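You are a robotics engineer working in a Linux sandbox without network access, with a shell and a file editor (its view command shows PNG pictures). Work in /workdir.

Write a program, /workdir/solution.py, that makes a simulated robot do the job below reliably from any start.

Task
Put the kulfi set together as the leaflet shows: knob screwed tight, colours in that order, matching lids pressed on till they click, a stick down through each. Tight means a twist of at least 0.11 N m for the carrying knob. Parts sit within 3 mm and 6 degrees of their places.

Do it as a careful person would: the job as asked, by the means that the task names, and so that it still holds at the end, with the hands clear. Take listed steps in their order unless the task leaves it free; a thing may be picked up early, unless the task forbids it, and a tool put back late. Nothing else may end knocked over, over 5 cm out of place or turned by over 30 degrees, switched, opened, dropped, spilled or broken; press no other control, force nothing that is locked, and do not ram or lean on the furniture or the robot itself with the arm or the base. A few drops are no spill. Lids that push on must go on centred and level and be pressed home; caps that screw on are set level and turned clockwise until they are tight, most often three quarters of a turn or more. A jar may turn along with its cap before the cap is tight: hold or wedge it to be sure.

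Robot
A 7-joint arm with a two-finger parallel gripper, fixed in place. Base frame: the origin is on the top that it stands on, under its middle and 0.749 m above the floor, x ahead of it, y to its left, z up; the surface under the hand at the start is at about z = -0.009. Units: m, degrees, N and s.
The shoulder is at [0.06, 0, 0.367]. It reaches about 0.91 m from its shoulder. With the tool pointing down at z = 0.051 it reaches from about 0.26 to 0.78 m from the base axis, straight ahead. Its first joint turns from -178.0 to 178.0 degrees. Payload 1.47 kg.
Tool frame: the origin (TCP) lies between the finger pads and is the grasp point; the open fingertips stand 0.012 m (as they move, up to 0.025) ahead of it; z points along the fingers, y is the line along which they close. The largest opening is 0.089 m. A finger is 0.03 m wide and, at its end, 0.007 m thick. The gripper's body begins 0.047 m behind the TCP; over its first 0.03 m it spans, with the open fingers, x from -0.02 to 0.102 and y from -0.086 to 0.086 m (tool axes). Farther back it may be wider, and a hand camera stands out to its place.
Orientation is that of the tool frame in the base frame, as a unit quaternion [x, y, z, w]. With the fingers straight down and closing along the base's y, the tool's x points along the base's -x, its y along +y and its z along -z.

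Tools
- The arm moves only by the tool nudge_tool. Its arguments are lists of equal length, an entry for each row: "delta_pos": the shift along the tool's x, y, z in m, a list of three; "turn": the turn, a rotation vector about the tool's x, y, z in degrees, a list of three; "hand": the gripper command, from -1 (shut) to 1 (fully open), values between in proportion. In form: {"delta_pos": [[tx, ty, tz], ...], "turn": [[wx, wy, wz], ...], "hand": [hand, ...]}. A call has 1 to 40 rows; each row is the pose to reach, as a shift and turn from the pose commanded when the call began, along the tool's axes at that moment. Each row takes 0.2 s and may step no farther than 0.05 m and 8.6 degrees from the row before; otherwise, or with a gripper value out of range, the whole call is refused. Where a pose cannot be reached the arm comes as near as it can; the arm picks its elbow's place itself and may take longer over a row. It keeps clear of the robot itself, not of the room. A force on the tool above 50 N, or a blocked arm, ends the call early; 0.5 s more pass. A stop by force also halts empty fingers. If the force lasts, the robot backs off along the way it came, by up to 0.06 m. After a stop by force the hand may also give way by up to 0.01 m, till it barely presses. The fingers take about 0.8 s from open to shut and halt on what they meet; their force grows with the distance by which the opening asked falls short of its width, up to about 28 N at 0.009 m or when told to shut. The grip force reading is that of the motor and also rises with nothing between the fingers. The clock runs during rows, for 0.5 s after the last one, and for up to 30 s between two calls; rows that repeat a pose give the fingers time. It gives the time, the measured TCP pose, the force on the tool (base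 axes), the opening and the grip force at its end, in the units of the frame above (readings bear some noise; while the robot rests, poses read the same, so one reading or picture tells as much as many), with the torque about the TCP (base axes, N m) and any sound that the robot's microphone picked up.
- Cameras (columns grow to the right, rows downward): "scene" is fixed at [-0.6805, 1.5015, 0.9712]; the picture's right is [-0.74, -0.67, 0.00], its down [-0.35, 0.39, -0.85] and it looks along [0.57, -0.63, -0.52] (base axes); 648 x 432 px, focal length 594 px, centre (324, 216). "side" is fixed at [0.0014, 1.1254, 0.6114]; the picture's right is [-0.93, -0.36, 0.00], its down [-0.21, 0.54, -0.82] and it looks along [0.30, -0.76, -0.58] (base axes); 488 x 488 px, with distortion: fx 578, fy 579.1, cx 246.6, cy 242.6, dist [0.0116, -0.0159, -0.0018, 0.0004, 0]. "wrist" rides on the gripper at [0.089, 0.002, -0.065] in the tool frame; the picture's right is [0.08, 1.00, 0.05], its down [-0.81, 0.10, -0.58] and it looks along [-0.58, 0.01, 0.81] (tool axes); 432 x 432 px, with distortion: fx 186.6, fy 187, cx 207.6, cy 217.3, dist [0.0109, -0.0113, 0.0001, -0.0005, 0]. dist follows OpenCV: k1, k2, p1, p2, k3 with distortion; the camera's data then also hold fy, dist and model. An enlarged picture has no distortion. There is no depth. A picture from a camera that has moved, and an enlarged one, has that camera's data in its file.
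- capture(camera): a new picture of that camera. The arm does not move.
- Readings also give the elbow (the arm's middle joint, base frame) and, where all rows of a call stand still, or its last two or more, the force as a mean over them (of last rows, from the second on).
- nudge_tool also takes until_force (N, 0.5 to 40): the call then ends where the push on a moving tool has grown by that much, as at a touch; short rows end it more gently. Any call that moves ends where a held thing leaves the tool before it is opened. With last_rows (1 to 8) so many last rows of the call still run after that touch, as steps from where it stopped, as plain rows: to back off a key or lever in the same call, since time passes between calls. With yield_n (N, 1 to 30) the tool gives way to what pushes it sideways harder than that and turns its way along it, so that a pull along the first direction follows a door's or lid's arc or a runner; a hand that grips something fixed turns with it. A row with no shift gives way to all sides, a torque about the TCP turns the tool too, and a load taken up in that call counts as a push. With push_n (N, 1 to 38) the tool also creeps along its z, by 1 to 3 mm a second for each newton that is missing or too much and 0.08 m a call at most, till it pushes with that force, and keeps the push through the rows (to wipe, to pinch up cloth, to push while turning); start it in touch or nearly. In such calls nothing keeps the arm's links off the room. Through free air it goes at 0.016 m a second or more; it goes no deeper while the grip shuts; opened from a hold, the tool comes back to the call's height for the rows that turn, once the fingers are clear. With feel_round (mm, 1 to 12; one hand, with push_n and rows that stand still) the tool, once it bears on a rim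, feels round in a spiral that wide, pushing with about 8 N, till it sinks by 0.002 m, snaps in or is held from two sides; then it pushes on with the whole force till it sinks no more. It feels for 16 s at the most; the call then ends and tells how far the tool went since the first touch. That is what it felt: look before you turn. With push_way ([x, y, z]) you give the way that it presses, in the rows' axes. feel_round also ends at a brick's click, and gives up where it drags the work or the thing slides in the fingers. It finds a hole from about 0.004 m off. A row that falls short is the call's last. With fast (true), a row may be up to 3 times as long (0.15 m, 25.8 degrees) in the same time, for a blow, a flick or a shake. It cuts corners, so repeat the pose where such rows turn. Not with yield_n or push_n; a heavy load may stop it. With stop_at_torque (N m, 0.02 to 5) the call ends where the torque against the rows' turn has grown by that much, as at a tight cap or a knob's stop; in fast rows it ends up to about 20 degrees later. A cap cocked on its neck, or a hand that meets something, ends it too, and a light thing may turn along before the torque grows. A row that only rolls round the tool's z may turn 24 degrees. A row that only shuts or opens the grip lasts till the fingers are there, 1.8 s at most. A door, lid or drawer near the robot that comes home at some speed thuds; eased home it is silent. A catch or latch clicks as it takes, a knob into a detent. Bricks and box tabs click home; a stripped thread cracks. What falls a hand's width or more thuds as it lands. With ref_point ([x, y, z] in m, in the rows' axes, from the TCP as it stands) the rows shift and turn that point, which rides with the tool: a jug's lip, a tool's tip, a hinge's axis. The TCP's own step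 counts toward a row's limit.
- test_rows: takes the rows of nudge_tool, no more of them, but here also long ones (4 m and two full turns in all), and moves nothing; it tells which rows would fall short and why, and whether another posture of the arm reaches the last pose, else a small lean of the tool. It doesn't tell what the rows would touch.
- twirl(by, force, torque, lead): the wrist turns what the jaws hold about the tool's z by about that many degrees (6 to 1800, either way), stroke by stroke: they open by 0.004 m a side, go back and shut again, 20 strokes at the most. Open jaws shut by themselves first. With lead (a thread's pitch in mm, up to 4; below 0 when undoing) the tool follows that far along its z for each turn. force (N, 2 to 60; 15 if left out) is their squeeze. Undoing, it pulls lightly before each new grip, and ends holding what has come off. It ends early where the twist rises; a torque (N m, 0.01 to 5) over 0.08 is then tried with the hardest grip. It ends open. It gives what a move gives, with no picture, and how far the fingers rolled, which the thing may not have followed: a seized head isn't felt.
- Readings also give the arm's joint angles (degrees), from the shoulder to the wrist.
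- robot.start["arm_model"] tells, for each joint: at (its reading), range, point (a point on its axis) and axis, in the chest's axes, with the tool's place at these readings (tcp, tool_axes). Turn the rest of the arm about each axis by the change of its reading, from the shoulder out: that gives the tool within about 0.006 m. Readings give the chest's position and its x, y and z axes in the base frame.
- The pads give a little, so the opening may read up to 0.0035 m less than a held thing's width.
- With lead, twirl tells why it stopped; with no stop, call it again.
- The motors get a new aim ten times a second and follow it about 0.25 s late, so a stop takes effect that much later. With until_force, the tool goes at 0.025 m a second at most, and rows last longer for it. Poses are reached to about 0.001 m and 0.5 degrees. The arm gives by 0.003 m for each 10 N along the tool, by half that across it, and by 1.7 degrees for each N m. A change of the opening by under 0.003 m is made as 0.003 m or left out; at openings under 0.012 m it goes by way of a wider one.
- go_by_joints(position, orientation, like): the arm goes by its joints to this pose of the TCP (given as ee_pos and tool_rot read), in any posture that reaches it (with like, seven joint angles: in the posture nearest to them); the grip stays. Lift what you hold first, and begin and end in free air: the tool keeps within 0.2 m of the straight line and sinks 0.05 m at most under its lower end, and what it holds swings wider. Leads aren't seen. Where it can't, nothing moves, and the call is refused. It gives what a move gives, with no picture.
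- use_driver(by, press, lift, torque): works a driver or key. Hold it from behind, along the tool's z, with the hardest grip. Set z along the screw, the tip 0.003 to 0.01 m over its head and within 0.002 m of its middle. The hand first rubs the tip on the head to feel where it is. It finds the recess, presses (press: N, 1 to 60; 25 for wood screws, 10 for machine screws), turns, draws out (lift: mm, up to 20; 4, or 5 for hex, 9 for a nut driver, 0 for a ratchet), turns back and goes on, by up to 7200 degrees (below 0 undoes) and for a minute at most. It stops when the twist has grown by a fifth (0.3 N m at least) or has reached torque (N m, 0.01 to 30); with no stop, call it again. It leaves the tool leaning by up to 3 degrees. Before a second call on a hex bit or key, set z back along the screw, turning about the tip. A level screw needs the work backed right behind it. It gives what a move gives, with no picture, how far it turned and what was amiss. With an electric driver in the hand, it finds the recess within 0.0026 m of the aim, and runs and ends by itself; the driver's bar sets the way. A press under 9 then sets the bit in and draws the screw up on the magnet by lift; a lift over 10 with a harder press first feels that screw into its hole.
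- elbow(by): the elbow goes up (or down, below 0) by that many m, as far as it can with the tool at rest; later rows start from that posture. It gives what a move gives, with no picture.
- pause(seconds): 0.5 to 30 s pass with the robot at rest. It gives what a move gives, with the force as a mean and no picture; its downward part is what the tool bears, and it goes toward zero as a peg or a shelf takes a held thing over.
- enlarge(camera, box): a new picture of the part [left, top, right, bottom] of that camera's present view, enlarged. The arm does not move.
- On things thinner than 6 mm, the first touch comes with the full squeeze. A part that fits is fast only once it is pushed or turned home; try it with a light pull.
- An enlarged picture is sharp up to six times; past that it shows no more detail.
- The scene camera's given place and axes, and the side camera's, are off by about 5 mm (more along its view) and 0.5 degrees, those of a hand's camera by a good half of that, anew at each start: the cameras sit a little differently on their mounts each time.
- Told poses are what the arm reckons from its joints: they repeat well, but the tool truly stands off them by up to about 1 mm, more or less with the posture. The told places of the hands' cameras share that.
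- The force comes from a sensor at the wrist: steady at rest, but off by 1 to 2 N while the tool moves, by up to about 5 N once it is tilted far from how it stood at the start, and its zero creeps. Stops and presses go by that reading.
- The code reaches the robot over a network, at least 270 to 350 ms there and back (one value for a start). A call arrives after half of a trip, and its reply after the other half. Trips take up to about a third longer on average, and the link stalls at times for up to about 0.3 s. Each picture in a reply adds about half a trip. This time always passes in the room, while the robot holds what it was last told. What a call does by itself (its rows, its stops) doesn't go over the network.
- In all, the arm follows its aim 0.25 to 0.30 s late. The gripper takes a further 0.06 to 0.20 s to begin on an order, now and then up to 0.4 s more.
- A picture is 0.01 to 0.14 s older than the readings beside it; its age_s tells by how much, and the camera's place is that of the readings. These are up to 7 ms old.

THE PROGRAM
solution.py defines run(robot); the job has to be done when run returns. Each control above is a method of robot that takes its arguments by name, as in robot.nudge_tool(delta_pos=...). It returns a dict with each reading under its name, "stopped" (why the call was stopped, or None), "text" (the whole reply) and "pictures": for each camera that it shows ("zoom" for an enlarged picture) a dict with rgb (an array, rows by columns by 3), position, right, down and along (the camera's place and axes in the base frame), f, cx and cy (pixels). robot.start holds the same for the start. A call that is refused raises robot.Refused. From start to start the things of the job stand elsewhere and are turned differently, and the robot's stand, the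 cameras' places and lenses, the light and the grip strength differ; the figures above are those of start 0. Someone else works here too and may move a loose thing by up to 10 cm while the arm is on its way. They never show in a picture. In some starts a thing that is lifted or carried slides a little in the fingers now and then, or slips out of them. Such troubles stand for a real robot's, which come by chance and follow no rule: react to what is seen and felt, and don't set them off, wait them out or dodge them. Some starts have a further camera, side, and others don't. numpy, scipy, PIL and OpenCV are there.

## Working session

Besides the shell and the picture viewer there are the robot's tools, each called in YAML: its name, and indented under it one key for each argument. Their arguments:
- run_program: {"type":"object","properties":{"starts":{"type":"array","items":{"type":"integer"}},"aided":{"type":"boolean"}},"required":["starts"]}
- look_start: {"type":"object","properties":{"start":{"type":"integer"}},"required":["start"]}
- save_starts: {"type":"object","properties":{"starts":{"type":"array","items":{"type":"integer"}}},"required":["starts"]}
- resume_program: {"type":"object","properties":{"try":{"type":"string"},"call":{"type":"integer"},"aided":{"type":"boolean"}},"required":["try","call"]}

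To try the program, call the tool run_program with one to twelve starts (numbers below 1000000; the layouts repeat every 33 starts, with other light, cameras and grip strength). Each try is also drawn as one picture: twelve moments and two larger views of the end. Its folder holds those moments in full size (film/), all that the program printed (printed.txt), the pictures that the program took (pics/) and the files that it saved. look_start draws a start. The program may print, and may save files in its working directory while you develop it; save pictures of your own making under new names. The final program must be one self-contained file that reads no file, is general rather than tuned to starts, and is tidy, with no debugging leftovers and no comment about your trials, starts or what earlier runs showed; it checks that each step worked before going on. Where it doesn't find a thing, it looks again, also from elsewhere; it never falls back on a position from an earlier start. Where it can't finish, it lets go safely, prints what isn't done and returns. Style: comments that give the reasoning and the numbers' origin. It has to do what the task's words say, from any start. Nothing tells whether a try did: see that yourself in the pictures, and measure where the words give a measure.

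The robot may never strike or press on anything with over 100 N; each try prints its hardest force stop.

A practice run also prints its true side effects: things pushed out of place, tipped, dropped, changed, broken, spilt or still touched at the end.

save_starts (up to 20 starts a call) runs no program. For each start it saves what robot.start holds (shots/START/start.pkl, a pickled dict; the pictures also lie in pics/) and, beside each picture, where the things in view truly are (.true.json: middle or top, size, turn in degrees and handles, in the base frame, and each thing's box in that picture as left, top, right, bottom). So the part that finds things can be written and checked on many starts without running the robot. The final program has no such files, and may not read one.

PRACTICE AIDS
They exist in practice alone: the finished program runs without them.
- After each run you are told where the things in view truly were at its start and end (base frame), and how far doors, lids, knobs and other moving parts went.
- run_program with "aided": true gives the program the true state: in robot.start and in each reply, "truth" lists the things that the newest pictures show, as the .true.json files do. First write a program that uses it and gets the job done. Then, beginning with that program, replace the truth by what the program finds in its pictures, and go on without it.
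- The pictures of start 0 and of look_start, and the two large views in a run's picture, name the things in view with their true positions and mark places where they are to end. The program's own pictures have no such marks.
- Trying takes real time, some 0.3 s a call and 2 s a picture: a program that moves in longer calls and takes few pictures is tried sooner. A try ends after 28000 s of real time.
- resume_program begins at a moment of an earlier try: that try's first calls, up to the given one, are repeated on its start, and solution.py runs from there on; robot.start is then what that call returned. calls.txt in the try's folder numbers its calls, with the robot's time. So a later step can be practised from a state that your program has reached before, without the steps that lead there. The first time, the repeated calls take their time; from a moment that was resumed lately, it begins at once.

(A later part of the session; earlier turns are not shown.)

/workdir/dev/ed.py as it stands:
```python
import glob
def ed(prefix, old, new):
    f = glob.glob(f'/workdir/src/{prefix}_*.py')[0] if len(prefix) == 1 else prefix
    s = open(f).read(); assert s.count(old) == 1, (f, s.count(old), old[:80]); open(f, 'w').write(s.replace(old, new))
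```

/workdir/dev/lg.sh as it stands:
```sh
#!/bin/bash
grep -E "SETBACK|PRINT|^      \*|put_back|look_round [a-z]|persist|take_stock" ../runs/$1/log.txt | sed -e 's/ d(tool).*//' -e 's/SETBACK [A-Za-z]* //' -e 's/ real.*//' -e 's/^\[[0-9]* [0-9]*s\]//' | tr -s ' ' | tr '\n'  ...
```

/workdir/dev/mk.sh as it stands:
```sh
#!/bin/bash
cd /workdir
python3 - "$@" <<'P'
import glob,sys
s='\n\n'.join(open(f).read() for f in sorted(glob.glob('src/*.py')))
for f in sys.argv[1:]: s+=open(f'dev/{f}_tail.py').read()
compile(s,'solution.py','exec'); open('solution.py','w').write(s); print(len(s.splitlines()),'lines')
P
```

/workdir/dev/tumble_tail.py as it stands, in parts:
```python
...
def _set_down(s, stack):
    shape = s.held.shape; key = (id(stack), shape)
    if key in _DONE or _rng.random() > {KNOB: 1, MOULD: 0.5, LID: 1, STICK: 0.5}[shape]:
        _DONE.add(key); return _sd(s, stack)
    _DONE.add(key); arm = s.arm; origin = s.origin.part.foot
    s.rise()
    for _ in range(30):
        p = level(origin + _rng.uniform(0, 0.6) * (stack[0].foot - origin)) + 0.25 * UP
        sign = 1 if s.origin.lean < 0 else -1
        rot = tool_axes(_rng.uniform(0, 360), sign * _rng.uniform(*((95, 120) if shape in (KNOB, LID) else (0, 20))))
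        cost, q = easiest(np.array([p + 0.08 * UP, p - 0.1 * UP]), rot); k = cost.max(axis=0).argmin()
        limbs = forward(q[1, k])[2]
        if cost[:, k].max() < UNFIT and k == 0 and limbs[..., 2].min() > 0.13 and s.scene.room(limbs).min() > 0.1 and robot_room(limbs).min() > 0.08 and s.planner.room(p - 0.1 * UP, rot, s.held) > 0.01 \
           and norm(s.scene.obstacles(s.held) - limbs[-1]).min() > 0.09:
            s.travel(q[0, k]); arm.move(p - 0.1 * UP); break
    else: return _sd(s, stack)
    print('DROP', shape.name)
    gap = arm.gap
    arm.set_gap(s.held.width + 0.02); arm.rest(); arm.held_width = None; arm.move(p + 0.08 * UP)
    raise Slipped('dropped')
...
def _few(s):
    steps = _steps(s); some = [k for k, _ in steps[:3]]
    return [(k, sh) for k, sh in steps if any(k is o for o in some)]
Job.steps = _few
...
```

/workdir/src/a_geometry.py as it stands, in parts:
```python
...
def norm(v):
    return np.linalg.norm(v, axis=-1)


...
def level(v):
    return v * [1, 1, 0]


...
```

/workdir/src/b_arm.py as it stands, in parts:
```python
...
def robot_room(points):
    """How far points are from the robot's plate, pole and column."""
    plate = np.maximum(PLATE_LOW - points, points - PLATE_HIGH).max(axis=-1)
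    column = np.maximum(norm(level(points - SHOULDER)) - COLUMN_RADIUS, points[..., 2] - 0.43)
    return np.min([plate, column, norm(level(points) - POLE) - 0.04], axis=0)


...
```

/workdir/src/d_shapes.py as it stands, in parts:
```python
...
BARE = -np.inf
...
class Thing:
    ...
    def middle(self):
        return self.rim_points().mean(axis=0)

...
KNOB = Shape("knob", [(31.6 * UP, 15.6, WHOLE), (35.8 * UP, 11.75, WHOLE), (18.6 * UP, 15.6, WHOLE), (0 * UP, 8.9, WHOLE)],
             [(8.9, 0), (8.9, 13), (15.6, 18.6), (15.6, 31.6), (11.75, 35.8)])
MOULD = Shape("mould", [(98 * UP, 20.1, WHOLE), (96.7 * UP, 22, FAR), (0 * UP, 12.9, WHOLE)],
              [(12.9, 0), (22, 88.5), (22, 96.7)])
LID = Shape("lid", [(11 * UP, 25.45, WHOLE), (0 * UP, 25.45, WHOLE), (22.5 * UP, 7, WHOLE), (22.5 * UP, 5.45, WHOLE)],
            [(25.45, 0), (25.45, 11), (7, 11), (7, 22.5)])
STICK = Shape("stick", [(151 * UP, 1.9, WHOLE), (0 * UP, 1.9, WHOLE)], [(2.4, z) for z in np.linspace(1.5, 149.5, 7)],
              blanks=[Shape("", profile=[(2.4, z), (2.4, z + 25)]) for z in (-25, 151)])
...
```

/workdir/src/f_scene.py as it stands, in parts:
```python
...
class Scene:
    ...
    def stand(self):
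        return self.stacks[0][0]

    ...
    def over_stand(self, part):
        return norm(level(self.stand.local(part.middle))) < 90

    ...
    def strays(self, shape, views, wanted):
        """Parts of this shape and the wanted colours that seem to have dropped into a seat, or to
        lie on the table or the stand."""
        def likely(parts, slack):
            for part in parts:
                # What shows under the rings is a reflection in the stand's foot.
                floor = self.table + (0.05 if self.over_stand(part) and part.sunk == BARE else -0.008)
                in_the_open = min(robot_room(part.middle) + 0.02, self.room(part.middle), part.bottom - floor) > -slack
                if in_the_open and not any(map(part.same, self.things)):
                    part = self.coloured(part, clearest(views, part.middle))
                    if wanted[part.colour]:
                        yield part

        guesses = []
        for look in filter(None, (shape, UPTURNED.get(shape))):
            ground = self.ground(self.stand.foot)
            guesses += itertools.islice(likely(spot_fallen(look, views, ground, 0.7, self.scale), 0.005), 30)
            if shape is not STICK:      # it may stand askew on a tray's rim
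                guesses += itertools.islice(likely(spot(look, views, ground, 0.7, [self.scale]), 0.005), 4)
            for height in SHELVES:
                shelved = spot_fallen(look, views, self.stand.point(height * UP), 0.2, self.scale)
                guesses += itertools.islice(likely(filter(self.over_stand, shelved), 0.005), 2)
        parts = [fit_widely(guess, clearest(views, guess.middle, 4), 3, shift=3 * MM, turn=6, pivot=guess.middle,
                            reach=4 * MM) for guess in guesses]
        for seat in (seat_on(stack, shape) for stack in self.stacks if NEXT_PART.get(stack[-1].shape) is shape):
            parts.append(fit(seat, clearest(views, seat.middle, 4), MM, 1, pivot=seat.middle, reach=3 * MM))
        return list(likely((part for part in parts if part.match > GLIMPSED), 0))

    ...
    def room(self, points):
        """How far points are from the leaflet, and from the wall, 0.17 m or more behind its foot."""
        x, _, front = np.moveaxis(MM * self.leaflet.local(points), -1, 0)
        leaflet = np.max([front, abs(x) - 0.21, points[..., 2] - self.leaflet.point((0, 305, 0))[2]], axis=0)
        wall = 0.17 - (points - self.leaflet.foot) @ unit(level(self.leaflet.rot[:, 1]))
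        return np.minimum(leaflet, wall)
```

```bash
cd /workdir; cat src/a_*.py src/b_*.py
```

```text
"""Put a kulfi set together as its leaflet shows.

The hand camera sweeps the table, is calibrated on the stand and reads the leaflet.  Then knob,
moulds, lids and sticks are fitted in the leaflet's order.  Each part is measured again right before
it is gripped, and once more in the fingers right before it is set down; each step is checked by
touch, by sound or by sight.

Lengths are in m and angles in degrees, except in the tables marked mm.
"""
import contextlib
import itertools
from collections import Counter
from dataclasses import dataclass, field, replace

import cv2
import numpy as np
from scipy.spatial.transform import Rotation

MM = 0.001
UP = np.array([0.0, 0.0, 1.0])


class Setback(Exception):
    """A step did not work out; it may be tried again."""


class Unseen(Setback):
    """Something is not where it was last seen."""


class Slipped(Unseen):
    """The part has left the fingers."""


# ------------------------------------------------------------------------------------- geometry

def norm(v):
    return np.linalg.norm(v, axis=-1)


def unit(v):
    return v / np.maximum(norm(v), 1e-12)[..., None]


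def dot(a, b):
    return np.sum(a * b, axis=-1)


def wrap(angle, period=360):
    return (angle + period / 2) % period - period / 2


def heading(v):
    return np.degrees(np.arctan2(v[..., 1], v[..., 0]))


def toward(angle):
    """The level unit vector with this heading."""
    a = np.radians(angle)
    return np.stack([np.cos(a), np.sin(a), np.zeros_like(a)], axis=-1)


def level(v):
    return v * [1, 1, 0]


def angle_between(a, b):
    return np.degrees(np.arccos(np.clip(dot(unit(a), unit(b)), -1, 1)))


def about(axis, angle):
    """Rotation matrices about "x", "y" or "z", for an angle or an array of angles."""
    a = np.radians(angle)
    k = "xyz".index(axis)
    i, j = (k + 1) % 3, (k + 2) % 3
    rot = np.zeros(np.shape(a) + (3, 3))
    rot[..., k, k] = 1
    rot[..., i, i] = rot[..., j, j] = np.cos(a)
    rot[..., j, i], rot[..., i, j] = np.sin(a), -np.sin(a)
    return rot


def apply(rot, v):
    return (rot @ np.asarray(v)[..., None])[..., 0]


def inverse(rot):
    return np.swapaxes(rot, -1, -2)


def swing(a, b):
    """The least rotation that takes the direction a to the direction b."""
    return Rotation.from_rotvec(unit(np.cross(a, b)) * angle_between(a, b), degrees=True).as_matrix()


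def rotation_vector(rot):
    return Rotation.from_matrix(rot).as_rotvec(degrees=True)


def tool_axes(yaw, lean=0.0):
    """Fingers down, the camera's side heading `yaw`; `lean` swings the fingertips to that side."""
    return about("z", yaw) @ about("x", 180) @ about("y", lean)


# ----------------------------------------------------------------------------------- kinematics

# The links of robot.start["arm_model"] with every joint turned back to zero.  The joints then turn
# about z and y by turns.
SHOULDER = np.array([0.06, 0, 0.367])
UPPER_ARM = np.array([0.0525, 0, 0.293])
FOREARM = np.array([-0.0775, 0, 0.3425])
WRIST_TO_TCP = np.array([-0.076, 0, 0.247])
JOINT_LOW = np.array([-175, -116, -175, -3, -175, -95, -175])
JOINT_HIGH = np.array([175, 118, 175, 181, 175, 178, 175])

# The robot's own stand, triangulated from the fixed cameras: a plate with a pole on it.
PLATE_LOW, PLATE_HIGH = np.array([-0.14, -0.135, -1]), np.array([0.138, 0.215, 0.1])
POLE = np.array([-0.101, 0.166, 0])
COLUMN_RADIUS = 0.063
PLATE_CORNERS = np.array([(-0.14, -0.135, 0.1), (0.138, -0.135, 0.1), (0.138, 0.215, 0.1), (-0.14, 0.215, 0.1)])
ROBOT_EDGES = np.concatenate(
    [*np.linspace(PLATE_CORNERS, np.roll(PLATE_CORNERS, 1, axis=0), 30)]
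    + [level(SHOULDER) + z * UP + COLUMN_RADIUS * toward(np.arange(-150, 151, 15)) for z in np.arange(0.12, 0.43, 0.03)])

# The wrist stands 76 mm beside the tool's axis.  Usually it is on the shoulder's side (family 0),
# and the folded elbow then keeps an upright tool 0.215 m from the first joint.  With the wrist
# turned to the far side the tool comes in to 0.14 m.  Families 1 to 4 are those postures, by the
# signs of joints 5 and 2.  Straight moves stay within a family.
FAMILIES = 5
WRIST_SIDE = np.array([0, 1, 1, -1, -1])
UNFIT = 1000.0      # the cost of what cannot be done


def forward(joints):
    """For joint angles (..., 7): the TCP, the tool's axes, and the places of the elbow, of its
    housing (70 mm to one side) and of the wrist."""
    q = np.moveaxis(joints, -1, 0)
    upper = about("z", q[0]) @ about("y", q[1]) @ about("z", q[2])
    fore = upper @ about("y", q[3])
    hand = fore @ about("z", q[4]) @ about("y", q[5])
    elbow = SHOULDER + upper @ UPPER_ARM
    wrist = elbow + fore @ FOREARM
    limbs = np.stack([elbow, elbow - 0.07 * upper[..., 1], wrist])
    return wrist + hand @ WRIST_TO_TCP, hand @ about("z", q[6] + 180), limbs


def postures(pos, rot):
    """Joint angles (..., n, 7) that reach the poses, NaN where there are none.

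    The last joint is tried in steps.  That fixes the wrist's centre; its distance from the shoulder
    gives the elbow's angle, its direction joints 5 and 6, and the shoulder makes up the rest.
    """
    def pitch(v):
        return np.degrees(np.arctan2(v[..., 0], v[..., 2]))

    q7 = np.arange(-170.0, 171, 10)
    wrist = rot[..., None, :, :] @ about("z", 180 - q7)
    centre = apply(inverse(wrist), pos[..., None, :] - SHOULDER) - WRIST_TO_TCP
    a, b = norm(UPPER_ARM), norm(FOREARM)
    with np.errstate(invalid="ignore"):
        bend = np.degrees(np.arccos((dot(centre, centre) - a * a - b * b) / (2 * a * b)))
        q4 = bend + pitch(UPPER_ARM) - pitch(FOREARM)
        span = about("y", -q4) @ UPPER_ARM + FOREARM
        twist = np.degrees(np.arcsin(-centre[..., 1] / span[..., 0]))
    found = []
    for q5 in (twist, wrap(180 - twist)):
        q6 = wrap(pitch(apply(about("z", -q5), span)) - pitch(centre))
        upper = wrist @ about("y", -q6) @ about("z", -q5) @ about("y", -q4)
        for sign in (1, -1):
            q1, q3 = heading(sign * upper[..., 2]), heading(sign * upper[..., 2, :] * [-1, 1, 1])
            q2 = sign * angle_between(upper[..., 2], UP)
            found.append(np.stack([q1, q2, q3, q4, q5, q6, q7 + 0 * q4], axis=-1))
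    return np.concatenate(found, axis=-2)


def family(joints):
    return np.where(abs(joints[..., 4]) <= 90, 0, 1 + (joints[..., 1] > 0) + 2 * (joints[..., 4] < 0))


def robot_room(points):
    """How far points are from the robot's plate, pole and column."""
    plate = np.maximum(PLATE_LOW - points, points - PLATE_HIGH).max(axis=-1)
    column = np.maximum(norm(level(points - SHOULDER)) - COLUMN_RADIUS, points[..., 2] - 0.43)
    return np.min([plate, column, norm(level(points) - POLE) - 0.04], axis=0)


def arm_room(joints):
    """How far the elbow and the wrist stay from the pole, and the hand from the shoulder."""
    pos, rot, limbs = forward(joints)
    housing = SHOULDER + 0.055 * toward(joints[..., 0] + 90)
    hand = pos - 0.08 * rot[..., 2] - housing
    return np.minimum(norm(level(limbs) - POLE).min(axis=0) - 0.115, np.maximum(norm(level(hand)), hand[..., 2]) - 0.155)


def strain(joints):
    """How awkward postures are: near the joints' ends, twisted, or with the elbow hanging low."""
    spare = np.minimum(joints - JOINT_LOW, JOINT_HIGH - joints)
    spare[..., 3] = np.minimum(spare[..., 3], joints[..., 3] - 30)      # the elbow is straight at 23
    cost = np.sum(np.maximum(1 - spare / 30, 0) ** 3, axis=-1) * 4
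    cost += np.sin(np.radians(joints[..., 4])) ** 2
    cost += np.maximum(abs(joints[..., 1]) - 60, 0) / 40
    room = arm_room(joints)
    cost += np.maximum(1 - room / 0.04, 0)
    possible = (spare.min(axis=-1) > 3) & (room > 0)
    possible &= (family(joints) > 0) | (abs(joints[..., 2]) <= 90) & (joints[..., 5] > 0)
    return np.where(possible, cost, UNFIT)


def easiest(pos, rot):
    """For each family, the strain (..., FAMILIES) and the joint angles of its easiest posture."""
    joints = postures(pos, rot)
    member = family(joints)[..., None, :] == np.arange(FAMILIES)[:, None]
    cost = np.where(member, strain(joints)[..., None, :], UNFIT)
    return cost.min(axis=-1), np.take_along_axis(joints, cost.argmin(axis=-1)[..., None], axis=-2)


def effort(start, goal):
    """What a change of posture costs; turning the wrist to its other side is a wide swing."""
    turned = abs(WRIST_SIDE[family(start)] - WRIST_SIDE[family(goal)])
    return np.nan_to_num(abs(goal - start) @ [1, 0, 1, 0, 0, 0, 0.2]) / 400 + 0.7 * turned


# ------------------------------------------------------------------------------------------ arm

FULL_GAP = 0.089


def finger_reach(gap):
    """How far the fingertips stand ahead of the TCP.  They swing on 52 mm links, which gives the
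    stated 0.012 m when open and 0.025 m at the most."""
    return 0.025 - 0.052 + np.sqrt(0.052 ** 2 - (gap / 2 - 0.01) ** 2)


class Arm:
    """Moves the robot in the base frame and keeps its latest readings."""

    def __init__(self, robot):
        self.robot = robot
        self.held_width = None      # the opening at which a part is held
        self.heard = ""
        self.read(robot.start)
        self.gap = self.opening     # the opening asked
        self.aim, self.aim_rot = self.pos, self.rot     # the pose asked, from which rows count

    def read(self, reply):
        self.pos = np.array(reply["ee_pos"])
        self.rot = Rotation.from_quat(reply["tool_rot"]).as_matrix()
        self.joints = np.array(reply["joint angles"])
        self.force = np.array(reply.get("mean force", reply["force"]))
        self.moment = np.array(reply["moment"])
        self.opening = reply["finger_gap"]
        self.heard += str(reply.get("heard", ""))

    def check_hold(self, stop=None):
        if self.held_width and (self.opening < self.held_width - 2 * MM or "left the tool" in str(stop)):
            self.held_width = None
            raise Slipped("it slipped out of the fingers")

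    def rows(self, shifts, turns):
        hand = float(np.clip(2 * self.gap / FULL_GAP - 1, -1, 1))
        return dict(delta_pos=np.asarray(shifts, float).tolist(),
                    turn=np.asarray(turns, float).tolist(), hand=[hand] * len(shifts))

    def nudge(self, shift, turn, count, still=0, **options):
        """Shift and turn in the tool's axes.  Tells whether a stop asked for in `options` came."""
        share = np.minimum(np.arange(1, count + still + 1) / count, 1)[:, None]
        start, way = self.aim, self.aim_rot @ shift
        reply = self.robot.nudge_tool(**self.rows(share * shift, share * turn), **options)
        self.read(reply)
        stop = reply["stopped"] or ""
        short = "out of reach" in reply["text"]
        if "row's line" in stop:
            self.aim = start + unit(way) * dot(self.pos - start, unit(way))
        elif stop or short:
            self.aim, self.aim_rot = self.pos, self.rot
        else:
            self.aim = start + way
            self.aim_rot = self.aim_rot @ Rotation.from_rotvec(turn, degrees=True).as_matrix()
        self.check_hold(stop)
        if short or stop and "asked" not in stop:
            raise Setback(stop or "the arm fell short of a pose")
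        return bool(stop)

    def move(self, pos, rot=None, step=0.04, still=0, **options):
        """Go in a straight line, `step` per row, and stand there for `still` rows."""
        shift = (pos - self.aim) @ self.aim_rot
        turn = np.zeros(3) if rot is None else rotation_vector(self.aim_rot.T @ rot)
        count = int(np.clip(np.ceil(max(norm(shift) / step, norm(turn) / 8)), 1, 40 - still))
        return self.nudge(shift, turn, count, still, **options)

    def feel(self, pos, rot=None, force=3.0, step=0.001):
        """Go slowly toward `pos`; tells whether the tool met something on the way."""
        return self.move(pos, rot, step, until_force=force)

    def roll(self, angle, step=20, advance=0.0, still=0, **options):
        """Turn about the tool's z, clockwise as the hand sees it, `step` per row."""
        return self.nudge(advance * UP, angle * UP, int(abs(angle) / step) + 1, still, **options)

    def set_gap(self, gap):
        self.gap, self.held_width = gap, None
        self.move(self.aim, still=1)

    def rest(self):
        """Let the arm's swaying die down, so that pictures and readings agree."""
        self.read(self.robot.pause(seconds=0.5))
        self.check_hold()

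    def reaches(self, places, rot):
        """Whether straight moves through these places are within reach from the present posture."""
        turns = [rotation_vector(self.aim_rot.T @ rot)] * len(places)
        reply = self.robot.test_rows(**self.rows((np.array(places) - self.aim) @ self.aim_rot, turns))
        return "fall short" not in reply["text"]

    def swing_to(self, joints, halvings=6):
        """Go straight in joint space, in pieces short enough for go_by_joints to take."""
        path, rots, _ = forward(np.linspace(self.joints, joints, 13))
        reply = None
        if norm(path - np.linspace(path[0], path[-1], 13)).max() < 0.12:
            with contextlib.suppress(self.robot.Refused):
                reply = self.robot.go_by_joints(position=path[-1].tolist(), like=joints.tolist(),
                                                orientation=Rotation.from_matrix(rots[-1]).as_quat().tolist())
        if reply is None:
            if not halvings:
                raise Setback("the arm finds no way there")
            self.swing_to((self.joints + joints) / 2, halvings - 1)
            self.swing_to(joints, halvings - 1)
            return
        self.read(reply)
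        self.aim, self.aim_rot = (self.pos, self.rot) if reply["stopped"] else (path[-1], rots[-1])
        self.check_hold(reply["stopped"])
        if reply["stopped"]:
            raise Setback(reply["stopped"])

    def detour(self, goal, outline, room):
        """A posture to pass on the way to `goal`, or None where the direct way is clear.

        `outline` are points of the hand and its load in the tool frame; `room` gives the clearance
        of points in the base frame.
        """
        share = np.linspace(0, 1, 9)[:, None, None]
        offsets = np.random.default_rng(0).normal(size=(400, 7)) * np.linspace(0, 25, 400)[:, None]
        vias = np.clip((self.joints + goal) / 2 + offsets, JOINT_LOW + 3, JOINT_HIGH - 3)
        paths = np.concatenate([self.joints + share * (vias - self.joints), vias + share * (goal - vias)])
        pos, rot, _ = forward(paths)
        clear = np.minimum(room(pos[..., None, :] + outline @ inverse(rot)).min(axis=-1), arm_room(paths))
        lack = np.maximum(min(0, clear[0, 0] - 0.005, clear[-1, 0] - 0.005) - clear.min(axis=0), 0)
        best = np.argmin(50 * lack + norm(np.diff(pos, axis=0)).sum(axis=0) + norm(offsets) / 100)
        return vias[best] if lack[0] > lack[best] else None

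    def travel(self, goal, outline, room):
        """Go through free air to the posture `goal`."""
        legs = [goal]
        if WRIST_SIDE[family(self.joints)] != WRIST_SIDE[family(goal)]:
            # The wrist turns over with the hand in line with the forearm.  Drawn back and raised, the
            # hand then stays within 0.4 m of the shoulder; facing left, the elbow misses the pole.
            facing = np.clip(heading(self.pos - SHOULDER), 15, 80)
            legs = [np.array([facing, -70, 0, 150, q[4], 0, q[6]]) for q in (self.joints, goal)] + legs
        for leg in legs:
            via = self.detour(leg, outline, room)
            if via is not None:
                self.swing_to(via)
            self.swing_to(leg)
```

```bash
cd /workdir/dev; python3 - <<'P'
from ed import ed
ed('f','''                # What shows under the rings is a reflection in the stand's foot.
                floor = self.table + (0.05 if self.over_stand(part) and part.sunk == BARE else -0.008)
                in_the_open = min(robot_room(part.middle) + 0.02, self.room(part.middle), part.bottom - floor) > -slack
                if in_the_open and not any(map(part.same, self.things)):
''','''                # What shows under the rings is a reflection in the stand's foot.
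                floor = self.table + (0.05 if self.over_stand(part) and part.sunk == BARE else -0.008)
                in_the_open = min(robot_room(part.middle) + 0.02, self.room(part.middle), part.bottom - floor) > -slack
                # An open mould's mouth looks much like an upturned lid.
                in_mould = any(norm(level(part.middle - mouth)) < 0.02 and part.middle[2] < mouth[2] for mouth in mouths)
                if in_the_open and not in_mould and not any(map(part.same, self.things)):
''')
ed('f','''        lie on the table or the stand."""
        def likely''','''        lie on the table or the stand."""
        mouths = [stack[-1].head for stack in self.stacks if stack[-1].shape is MOULD]

        def likely''')
ed('tumble_tail.py','{KNOB: 1, MOULD: 0.5, LID: 1, STICK: 0.5}','{KNOB: 0, MOULD: 0, LID: 1, STICK: 0}')
ed('tumble_tail.py','''return [(k, sh) for k, sh in steps if any(k is o for o in some)]''','''return [(k, sh) for k, sh in steps if any(k is o for o in some) and sh in (MOULD, LID)]''')
ed('tumble_tail.py','steps[:3]','steps[:4]')
P
./mk.sh debug tumble
```

```text
1861 lines
```

run_program:
  starts: [35,37,39,42]
  aided: true

```text
start 35: the program ran to its end; ended at 1090 s after 551 calls; force stops 0; side effects: none; picture: runs/034_start35/film.png
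truly, at the start (base frame, m): kulfi stand middle [0.329, 0.154, 0.059], turned -62.0 degrees; green kulfi mould middle [0.022, 0.472, 0.046], turned -99.0 degrees; bamboo stick middle [0.396, 0.409, 0.079], turned -88.0 degrees; pink kulfi mould middle [0.27, 0.511, 0.05], turned -81.0 degrees; bamboo stick middle [0.362, 0.404, 0.079], turned -59.0 degrees; yellow kulfi mould middle [0.258, 0.447, 0.05], turned 177.0 degrees; bamboo stick middle [0.384, 0.455, 0.079], turned -128.0 degrees; green kulfi mould middle [0.296, 0.348, 0.05], turned 34.0 degrees; bamboo stick middle [0.354, 0.447, 0.079], turned -79.0 degrees; pink kulfi mould middle [0.178, 0.418, 0.05], turned -9.0 degrees; bamboo stick middle [0.377, 0.497, 0.079], turned -115.0 degrees; yellow kulfi mould middle [0.204, 0.351, 0.05], turned -173.0 degrees; bamboo stick middle [0.343, 0.492, 0.079], turned -115.0 degrees; carrying knob middle [0.264, -0.191, 0.019], turned 134.0 degrees; green mould lid middle [0.257, -0.076, 0.013], turned 153.0 degrees; pink mould lid middle [0.374, -0.036, 0.013], turned 47.0 degrees
truly, at the end (base frame, m): kulfi stand middle [0.329, 0.154, 0.059], turned -62.0 degrees; green kulfi mould middle [0.299, 0.209, 0.054], turned 178.0 degrees; bamboo stick middle [0.396, 0.409, 0.079], turned -88.0 degrees; pink kulfi mould middle [0.27, 0.511, 0.05], turned -81.0 degrees; bamboo stick middle [0.362, 0.404, 0.079], turned -59.0 degrees; yellow kulfi mould middle [0.258, 0.447, 0.05], turned 177.0 degrees; bamboo stick middle [0.384, 0.455, 0.079], turned -128.0 degrees; green kulfi mould middle [0.358, 0.097, 0.054], turned -171.0 degrees; bamboo stick middle [0.354, 0.447, 0.079], turned -79.0 degrees; pink kulfi mould middle [0.266, 0.156, 0.054], turned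 122.0 degrees; bamboo stick middle [0.376, 0.497, 0.079], turned -115.0 degrees; yellow kulfi mould middle [0.204, 0.351, 0.05], turned -173.0 degrees; bamboo stick middle [0.344, 0.491, 0.079], turned -115.0 degrees; carrying knob middle [0.264, -0.191, 0.019], turned 134.0 degrees; green mould lid middle [0.299, 0.209, 0.106], turned -162.0 degrees; pink mould lid middle [0.266, 0.156, 0.106], turned 50.0 degrees
DROP lid
DROP lid

start 37: the program ran to its end; ended at 1416 s after 803 calls; force stops 0; side effects: none; picture: runs/034_start37/film.png
truly, at the start (base frame, m): kulfi stand middle [0.437, 0.068, 0.065], turned -111.0 degrees; yellow kulfi mould middle [0.482, 0.277, 0.055], turned -169.0 degrees; bamboo stick middle [0.646, 0.218, 0.087], turned -166.0 degrees; pink kulfi mould middle [0.535, 0.425, 0.055], turned -20.0 degrees; bamboo stick middle [0.617, 0.232, 0.087], turned -121.0 degrees; green kulfi mould middle [0.492, 0.365, 0.055], turned 63.0 degrees; bamboo stick middle [0.67, 0.255, 0.087], turned -96.0 degrees; yellow kulfi mould middle [0.629, 0.366, 0.055], turned -150.0 degrees; bamboo stick middle [0.641, 0.271, 0.087], turned -134.0 degrees; pink kulfi mould middle [0.57, 0.326, 0.055], turned 110.0 degrees; bamboo stick middle [0.698, 0.295, 0.087], turned -121.0 degrees; green kulfi mould middle [0.553, 0.261, 0.055], turned -159.0 degrees; bamboo stick middle [0.666, 0.315, 0.087], turned -148.0 degrees; carrying knob middle [0.421, -0.111, 0.022], turned 133.0 degrees; yellow mould lid middle [0.189, -0.105, 0.015], turned 39.0 degrees; pink mould lid middle [0.265, -0.164, 0.015], turned 59.0 degrees
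truly, at the end (base frame, m): kulfi stand middle [0.437, 0.068, 0.065], turned -111.0 degrees; yellow kulfi mould middle [0.412, 0.004, 0.06], turned 132.0 degrees; bamboo stick middle [0.646, 0.218, 0.087], turned -166.0 degrees; pink kulfi mould middle [0.535, 0.425, 0.055], turned -20.0 degrees; bamboo stick middle [0.617, 0.232, 0.087], turned -121.0 degrees; green kulfi mould middle [0.492, 0.365, 0.055], turned 63.0 degrees; bamboo stick middle [0.671, 0.255, 0.087], turned -96.0 degrees; yellow kulfi mould middle [0.461, 0.133, 0.06], turned 171.0 degrees; bamboo stick middle [0.641, 0.271, 0.087], turned -134.0 degrees; pink kulfi mould middle [0.393, 0.121, 0.06], turned 145.0 degrees; bamboo stick middle [0.698, 0.295, 0.087], turned -121.0 degrees; green kulfi mould middle [0.553, 0.261, 0.055], turned -159.0 degrees; bamboo stick middle [0.665, 0.316, 0.087], turned -148.0 degrees; carrying knob middle [0.421, -0.111, 0.022], turned 133.0 degrees; yellow mould lid middle [0.369, 0.03, 0.02], turned 117.0 degrees; pink mould lid middle [0.393, 0.121, 0.116], turned -28.0 degrees
DROP lid
DROP lid
DROP lid
FAILED lid no yellow lid is in sight

start 39: the program ran to its end; ended at 1728 s after 838 calls; force stops 0; side effects: none; picture: runs/034_start39/film.png
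truly, at the start (base frame, m): kulfi stand middle [0.268, 0.171, 0.057], turned -67.0 degrees; yellow kulfi mould middle [0.297, 0.422, 0.048], turned -62.0 degrees; bamboo stick middle [0.419, 0.36, 0.079], turned -81.0 degrees; green kulfi mould middle [0.103, 0.475, 0.044], turned -143.0 degrees; bamboo stick middle [0.385, 0.364, 0.078], turned -114.0 degrees; pink kulfi mould middle [0.301, 0.323, 0.048], turned -65.0 degrees; bamboo stick middle [0.424, 0.406, 0.079], turned -101.0 degrees; yellow kulfi mould middle [0.229, 0.316, 0.048], turned -135.0 degrees; bamboo stick middle [0.39, 0.413, 0.079], turned -101.0 degrees; green kulfi mould middle [0.338, 0.489, 0.048], turned -83.0 degrees; bamboo stick middle [0.437, 0.451, 0.079], turned -101.0 degrees; pink kulfi mould middle [0.232, 0.568, 0.044], turned 156.0 degrees; bamboo stick middle [0.4, 0.457, 0.079], turned -62.0 degrees; carrying knob middle [0.368, -0.063, 0.016], turned 143.0 degrees; yellow mould lid middle [0.22, -0.006, 0.009], turned 153.0 degrees; green mould lid middle [0.376, -0.124, 0.009], turned -89.0 degrees
truly, at the end (base frame, m): kulfi stand middle [0.268, 0.171, 0.057], turned -67.0 degrees; yellow kulfi mould middle [0.242, 0.231, 0.052], turned -114.0 degrees; bamboo stick middle [0.419, 0.36, 0.079], turned -81.0 degrees; green kulfi mould middle [0.202, 0.178, 0.052], turned -122.0 degrees; bamboo stick middle [0.385, 0.364, 0.078], turned -114.0 degrees; pink kulfi mould middle [0.301, 0.323, 0.048], turned -65.0 degrees; bamboo stick middle [0.424, 0.406, 0.079], turned -101.0 degrees; yellow kulfi mould middle [0.295, 0.111, 0.052], turned 175.0 degrees; bamboo stick middle [0.39, 0.413, 0.079], turned -101.0 degrees; green kulfi mould middle [0.338, 0.489, 0.048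], turned -83.0 degrees; bamboo stick middle [0.437, 0.451, 0.079], turned -101.0 degrees; pink kulfi mould middle [0.232, 0.568, 0.044], turned 156.0 degrees; bamboo stick middle [0.4, 0.457, 0.079], turned -62.0 degrees; carrying knob middle [0.368, -0.063, 0.016], turned 143.0 degrees; yellow mould lid middle [0.102, 0.478, 0.007], turned -175.0 degrees; green mould lid middle [0.202, 0.178, 0.106], turned 13.0 degrees
DROP lid
DROP lid
FAILED lid the yellow lid could only be laid down anew
DROP lid

start 42: the program ran to its end; ended at 791 s after 400 calls; force stops 0; side effects: none; picture: runs/034_start42/film.png
truly, at the start (base frame, m): kulfi stand middle [0.309, 0.135, 0.055], turned -97.0 degrees; yellow kulfi mould middle [0.266, 0.339, 0.046], turned 154.0 degrees; bamboo stick middle [0.393, 0.354, 0.076], turned -99.0 degrees; pink kulfi mould middle [0.203, 0.346, 0.046], turned -44.0 degrees; bamboo stick middle [0.359, 0.363, 0.076], turned -99.0 degrees; green kulfi mould middle [0.11, 0.534, 0.042], turned 128.0 degrees; bamboo stick middle [0.396, 0.403, 0.076], turned -95.0 degrees; yellow kulfi mould middle [0.279, 0.521, 0.046], turned -30.0 degrees; bamboo stick middle [0.366, 0.408, 0.076], turned -99.0 degrees; pink kulfi mould middle [0.025, 0.414, 0.042], turned -161.0 degrees; bamboo stick middle [0.402, 0.446, 0.076], turned -130.0 degrees; green kulfi mould middle [0.309, 0.415, 0.046], turned 15.0 degrees; bamboo stick middle [0.372, 0.449, 0.076], turned -99.0 degrees; carrying knob middle [0.369, -0.074, 0.015], turned -163.0 degrees; yellow mould lid middle [0.297, -0.22, 0.009], turned -45.0 degrees; pink mould lid middle [0.372, -0.187, 0.009], turned 152.0 degrees
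truly, at the end (base frame, m): kulfi stand middle [0.309, 0.135, 0.055], turned -97.0 degrees; yellow kulfi mould middle [0.301, 0.07, 0.05], turned -25.0 degrees; bamboo stick middle [0.393, 0.354, 0.076], turned -99.0 degrees; pink kulfi mould middle [0.257, 0.173, 0.05], turned -115.0 degrees; bamboo stick middle [0.359, 0.363, 0.076], turned -99.0 degrees; green kulfi mould middle [0.11, 0.534, 0.042], turned 128.0 degrees; bamboo stick middle [0.396, 0.403, 0.076], turned -95.0 degrees; yellow kulfi mould middle [0.316, 0.2, 0.05], turned -71.0 degrees; bamboo stick middle [0.366, 0.408, 0.076], turned -99.0 degrees; pink kulfi mould middle [0.025, 0.414, 0.042], turned -161.0 degrees; bamboo stick middle [0.402, 0.446, 0.076], turned -130.0 degrees; green kulfi mould middle [0.309, 0.415, 0.046], turned 15.0 degrees; bamboo stick middle [0.372, 0.449, 0.076], turned -99.0 degrees; carrying knob middle [0.369, -0.075, 0.015], turned -163.0 degrees; yellow mould lid middle [0.316, 0.2, 0.104], turned 29.0 degrees; pink mould lid middle [0.257, 0.173, 0.104], turned -139.0 degrees
DROP lid
DROP lid
, 1)[-1][:400].replace('\n', ' | '))
                                                                                                                                    ~^^^^^^^^^^
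KeyError: 'ee_pos'
```

```bash
cd /workdir/dev; for s in 35 37 39 42; do echo "== $s"; ./lg.sh 034_start$s | grep lid | cut -c1-1500; done; tail -30 ../runs/034_start42/log.txt | cut -c1-250
```

```text
== 35
 green lid r 0.319; PRINT DROP lid; dropped; take_stock #21; #22 look_round green lid [144.5 244.2 11.4] tilt 10.9 m 0.49; #23 look_round green lid [143.2 245.2 11.5] tilt 13.0 m 0.48; #24 look_round green lid~ [143.1 243.9 -0.8] tilt 0.4 m 0.87; #25 look_round green lid~ [143.1 243.9 -0.8] tilt 0.2 m 0.87; * yellow lid [327.5 -83.3 4. ] tilt 0.0 m 0.83; * yellow lid [ 399.8 -166.9 4.7] tilt 0.0 m 0.81; * pink lid [311.6 -7.2 4.2] tilt 0.0 m 0.80; * green lid [256.4 -75.9 4.4] tilt 0.0 m 0.79; * pink lid [373.1 -35.9 4.3] tilt 0.0 m 0.76; 
 green lid r 0.315; the hand finds no way to the green lid; the hand finds no way to the green lid; the hand finds no way to the green lid; put_back [ 29.6 478.5 34.5]; the green lid could only be laid down anew; take_stock #35; #36 look_round green lid [ 19.5 469.7 2. ] tilt 9.1 m 0.35; #37 look_round green lid [ 21.3 471.8 12. ] tilt 10.0 m 0.43; #38 look_round green lid~ [ 16.2 465.1 3.6] tilt 30.8 m 0.83; #39 look_round green lid~ [ 19.3 468.2 -0.3] tilt 11.5 m 0.66; * yellow lid [ 399.9 -166.7 4.5] tilt 0.0 m 0.83; * yellow lid [327.5 -83.1 4.3] tilt 0.0 m 0.80; * pink lid [311.8 -7.1 4.9] tilt 0.0 m 0.79; * pink lid [373.3 -35.7 4.4] tilt 0.0 m 0.79; the hand finds no way to the green lid; put_back [ 41.9 471.3 27.5]; the green lid could only be laid down anew; take_stock #43; * yellow lid [327.3 -83.3 5. ] tilt 0.0 m 0.84; * yellow lid [ 399.9 -167.1 4.6] tilt 0.0 m 0.83; * pink lid [373.2 -35.9 4.1] tilt 0.0 m 0.80; * green lid [ 41.5 466.3 1.4] tilt 0.0 m 0.80; * pink lid [311.7 -7.5 3.8] tilt 0.0 m 0.79; 
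 pink lid r 0.259; PRINT DROP lid; dropped; take_stock #52; * yellow lid [ 399.8 -166.8 4.3] tilt 0.0 m 0.84; * yellow lid [327.4 -83.4 4.4] tilt 0.0 m 0.81; * pink lid [373.1 -35.9 4.1] tilt 0.0 m 0.78;
== 37
 yellow lid r 0.422; PRINT DROP lid; dropped; take_stock #21; * yellow lid [ 175.3 -173.1 2.7] tilt 0.0 m 0.75; * pink lid [ 264.3 -165.5 2.9] tilt 0.0 m 0.74; * pink lid [ 261.8 -263.9 3.3] tilt 0.0 m 0.73; * green lid [ 308.2 -114.8 3.4] tilt 0.0 m 0.73; * green lid [ 344.3 -183.7 3.9] tilt 0.0 m 0.72; * yellow lid [273.9 48.7 7.1] tilt 0.0 m 0.67; 
 pink lid r 0.354; PRINT DROP lid; dropped; take_stock #30; * pink lid [ 261.9 -264.3 4.2] tilt 0.0 m 0.77; * green lid [ 344.2 -183.2 3. ] tilt 0.0 m 0.74; * green lid [ 308.2 -114.3 2.1] tilt 0.0 m 0.73; * pink lid [348. -2. 5.4] tilt 0.0 m 0.68; * yellow lid [273.8 48.8 7.3] tilt 0.0 m 0.67; the fingers met something on the way to the pink lid; 
 yellow lid r 0.353; something now stands beside the yellow lid; PRINT DROP lid; dropped; take_stock #42; #43 look_round yellow lid~ [359.3 51.6 60.2] tilt 32.7 m 0.33; #44 look_round yellow lid~ [396.5 5.7 112.1] tilt 42.2 m 0.26; * pink lid [ 262.1 -264.6 3.3] tilt 0.0 m 0.74; * green lid [ 308.6 -115. 2. ] tilt 0.0 m 0.71; * green lid [ 343.8 -183.4 3.3] tilt 0.0 m 0.70; no yellow lid is in sight; take_stock #45; #46 look_round yellow lid~ [364.2 43.5 60.8] tilt 30.6 m 0.31; #47 look_round yellow lid~ [423.7 -4.8 110.6] tilt 41.4 m 0.25; * green lid [ 308.1 -114.7 3.7] tilt 0.0 m 0.75; * pink lid [ 261.7 -264.2 5.3] tilt 0.0 m 0.75; * green lid [ 344.4 -183.3 3.2] tilt 0.0 m 0.72; no yellow lid is in sight; take_stock #48; #49 look_round yellow lid~ [360.7 53.5 50.6] tilt 25.7 m 0.38; #50 look_round yellow lid~ [398.1 3.3 119.2] tilt 49.5 m 0.24; * pink lid [ 262. -264.2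 4.2] tilt 0.0 m 0.77; * green lid [ 308.4 -114.4 1.4] tilt 0.0 m 0.74; * green lid [ 344.6 -183.3 2.2] tilt 0.0 m 0.71; no yellow lid is in sight; take_stock #51; #52 look_round yellow lid~ [472.4 131.6 81.8] tilt 42.1 m 0.18; * pink lid [ 261.6 -263.8 5. ] tilt 0.0 m 0.74; * green lid [ 308.6 -114.6 2. ] tilt 0.0 m 0.73; * green lid [ 344.2 -183.2 2.4] tilt 0.0 m 0.72; no yellow lid is in sight; PRINT FAILED lid no yellow lid is in sight;
== 39
 yellow lid r 0.295; PRINT DROP lid; dropped; take_stock #21; #22 look_round yellow lid [222.2 -50.5 6.8] tilt 12.5 m 0.51; #23 look_round yellow lid [222.2 -50.5 6.8] tilt 12.5 m 0.51; #24 look_round yellow lid~ [225.8 -45.1 -0.1] tilt 30.7 m 0.90; #25 look_round yellow lid~ [225.8 -45.1 -0.1] tilt 30.7 m 0.90; * green lid [ 377.2 -124.5 -1.3] tilt 0.0 m 0.84; * green lid [ 205.3 -100.8 -2.2] tilt 0.0 m 0.80; * pink lid [ 289.9 -118.3 -2. ] tilt 0.0 m 0.78; * yellow lid [ 272.6 -205.2 -1.2] tilt 0.0 m 0.78; * pink lid [313.4 -45.2 -1.6] tilt 0.0 m 0.78; 
 yellow lid r 0.259; the hand finds no way to the yellow lid; the yellow lid is not where it should be; take_stock #33; #34 look_round yellow lid [221.4 -50.8 1.2] tilt 11.1 m 0.47; #35 look_round yellow lid [221.4 -50.8 1.2] tilt 11.1 m 0.47; #36 look_round yellow lid~ [225.9 -45.1 0.5] tilt 30.9 m 0.89; #37 look_round yellow lid~ [225.9 -45.1 0.6] tilt 30.9 m 0.89; * green lid [ 377. -124.3 -1.8] tilt 0.0 m 0.84; * pink lid [313.5 -45. -1.3] tilt 0.0 m 0.81; * pink lid [ 289.7 -118.1 -2.8] tilt 0.0 m 0.80; * green lid [ 205. -100.6 -2.7] tilt 0.0 m 0.79; the hand finds no way to the yellow lid; the yellow lid is not where it should be; take_stock #39; #40 look_round yellow lid [222. -51. 7.] tilt 10.4 m 0.49; #41 look_round yellow lid [222. -51. 7.] tilt 10.4 m 0.49; #42 look_round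 yellow lid~ [226. -45.1 0.5] tilt 30.9 m 0.89; #43 look_round yellow lid~ [226. -45.1 0.5] tilt 30.9 m 0.89; * green lid [ 377.1 -124.5 -1.5] tilt 0.0 m 0.81; * pink lid [313.8 -45.3 -2.6] tilt 0.0 m 0.81; * pink lid [ 289.7 -118. -1.8] tilt 0.0 m 0.80; * green lid [ 205.8 -101.3 -1.5] tilt 0.0 m 0.79; the hand finds no way to the yellow lid; the yellow lid is not where it should be; take_stock #45; #46 look_round yellow lid [222.3 -50.3 7.5] tilt 12.7 m 0.50; #47 look_round yellow lid [222.3 -50.4 7.5] tilt 12.6 m 0.50; #48 look_round yellow lid~ [225.9 -44.9 0.3] tilt 30.9 m 0.90; #49 look_round yellow lid~ [225.9 -44.9 0.4] tilt 30.9 m 0.90; * pink lid [ 289.9 -118.5 -1.5] tilt 0.0 m 0.81; * g
 green lid r 0.229; PRINT DROP lid; dropped; take_stock #71; #72 look_round yellow lid [101.3 478.1 7.5] tilt 30.3 m 0.57; #73 look_round yellow lid [101.3 478.1 7.5] tilt 30.3 m 0.57; #74 look_round yellow lid~ [ 97.7 478.5 -6. ] tilt 7.7 m 0.67; #75 look_round yellow lid~ [106.7 481.2 -3. ] tilt 30.7 m 0.92; #76 look_round green lid [252.1 70. 6. ] tilt 9.7 m 0.46; #77 look_round green lid [251.2 67.2 0.5] tilt 22.3 m 0.30; #78 look_round green lid~ [250.9 69.9 -7. ] tilt 0.0 m 0.83; #79 look_round green lid~ [251.1 70.1 -6.9] tilt 0.7 m 0.82; * green lid [ 377. -124.2 -2.2] tilt 0.0 m 0.83; * pink lid [313.5 -45. -1. ] tilt 0.0 m 0.80; * pink lid [ 290.5 -117.3 -3.1] tilt 0.0 m 0.80;
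== 42
 yellow lid r 0.325; PRINT DROP lid; dropped; take_stock #21; #22 look_round yellow lid [203.5 204.3 5.1] tilt 13.0 m 0.49; #23 look_round yellow lid [203.5 204.3 5.1] tilt 13.0 m 0.49; #24 look_round yellow lid~ [205.8 202.4 -6.9] tilt 14.0 m 0.78; #25 look_round yellow lid~ [202.1 204.4 -7.5] tilt 0.3 m 0.89; * green lid [ 233.6 -104.1 -2.5] tilt 0.0 m 0.82; * green lid [376. -13.9 -2.7] tilt 0.0 m 0.81; * yellow lid [ 297.1 -220.3 -0.4] tilt 0.0 m 0.80; * pink lid [286.9 -21.6 -3.5] tilt 0.0 m 0.79; * pink lid [ 371.6 -187.7 -0.8] tilt 0.0 m 0.76; 
 pink lid r 0.262; PRINT DROP lid; dropped; take_stock #34; #35 look_round pink lid [191.1 62.6 5.5] tilt 8.1 m 0.55; #36 look_round pink lid [191.2 62.7 5.5] tilt 8.5 m 0.55; #37 look_round pink lid~ [190.2 62.2 -8.1] tilt 0.2 m 0.94; #38 look_round pink lid~ [190.3 62.2 -8.1] tilt 0.3 m 0.94; #39 look_round yellow lid [203.1 204. 5.4] tilt 8.9 m 0.50; #40 look_round yellow lid [203.1 204. 5.4] tilt 8.9 m 0.50; #41 look_round yellow lid~ [202.7 203.7 -7.7] tilt 2.1 m 0.87; #42 look_round yellow lid~ [202.1 204.2 -7.5] tilt 0.1 m 0.88; * green lid [ 233.4 -104.2 -1.8] tilt 0.0 m 0.83; * pink lid [ 371.7 -187.5 -1.4] tilt 0.0 m 0.80; * green lid [375.7 -13.9 -1.8] tilt 0.0 m 0.80; 
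 yellow lid r 0.251; the hand finds no way to the yellow lid; the hand finds no way to the yellow lid; the hand finds no way to the yellow lid; job.persist(*steps[0]); File "solution.py", line 1848, in _persist; File "solution.py", line 1705, in persist;
  File "solution.py", line 1735, in run
    job.persist(*steps[0])
    ~~~~~~~~~~~^^^^^^^^^^^
  File "solution.py", line 1848, in _persist
    try: _ps(s, stack, shape)
         ~~~^^^^^^^^^^^^^^^^^
  File "solution.py", line 1764, in f
    r = g(s, *a, **k)
  File "solution.py", line 1705, in persist
    return self.fit_part(stack, shape)
           ~~~~~~~~~~~~~^^^^^^^^^^^^^^
  File "solution.py", line 1683, in fit_part
    self.fetch(seat_on(stack, shape))
    ~~~~~~~~~~^^^^^^^^^^^^^^^^^^^^^^^
  File "solution.py", line 1566, in fetch
    self.approach(route)
    ~~~~~~~~~~~~~^^^^^^^
  File "solution.py", line 1764, in f
    r = g(s, *a, **k)
  File "solution.py", line 1328, in approach
    if not self.arm.reaches([route.hover, route.grip - 0.008 * UP], route.rot):
           ~~~~~~~~~~~~~~~~^^^^^^^^^^^^^^^^^^^^^^^^^^^^^^^^^^^^^^^^^^^^^^^^^^^
  File "solution.py", line 313, in reaches
    reply = self.robot.test_rows(**self.rows((np.array(places) - self.aim) @ self.aim_rot, turns))
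  File "solution.py", line 1756, in f
    if R.get('stopped') and 'asked' not in R['stopped'] or 'out of reach' in R['text'] or 'fall short' in R['text']: log('TEXT', k, R['ee_pos'], R['finger_gap'], R['force'], R['text'].split('chest axes')[-1].split('\n', 1)[-1][:400].replace('\n', ' |
                                                                                                                                    ~^^^^^^^^^^
KeyError: 'ee_pos'

[400 790s] end real 833.9118821620941
```

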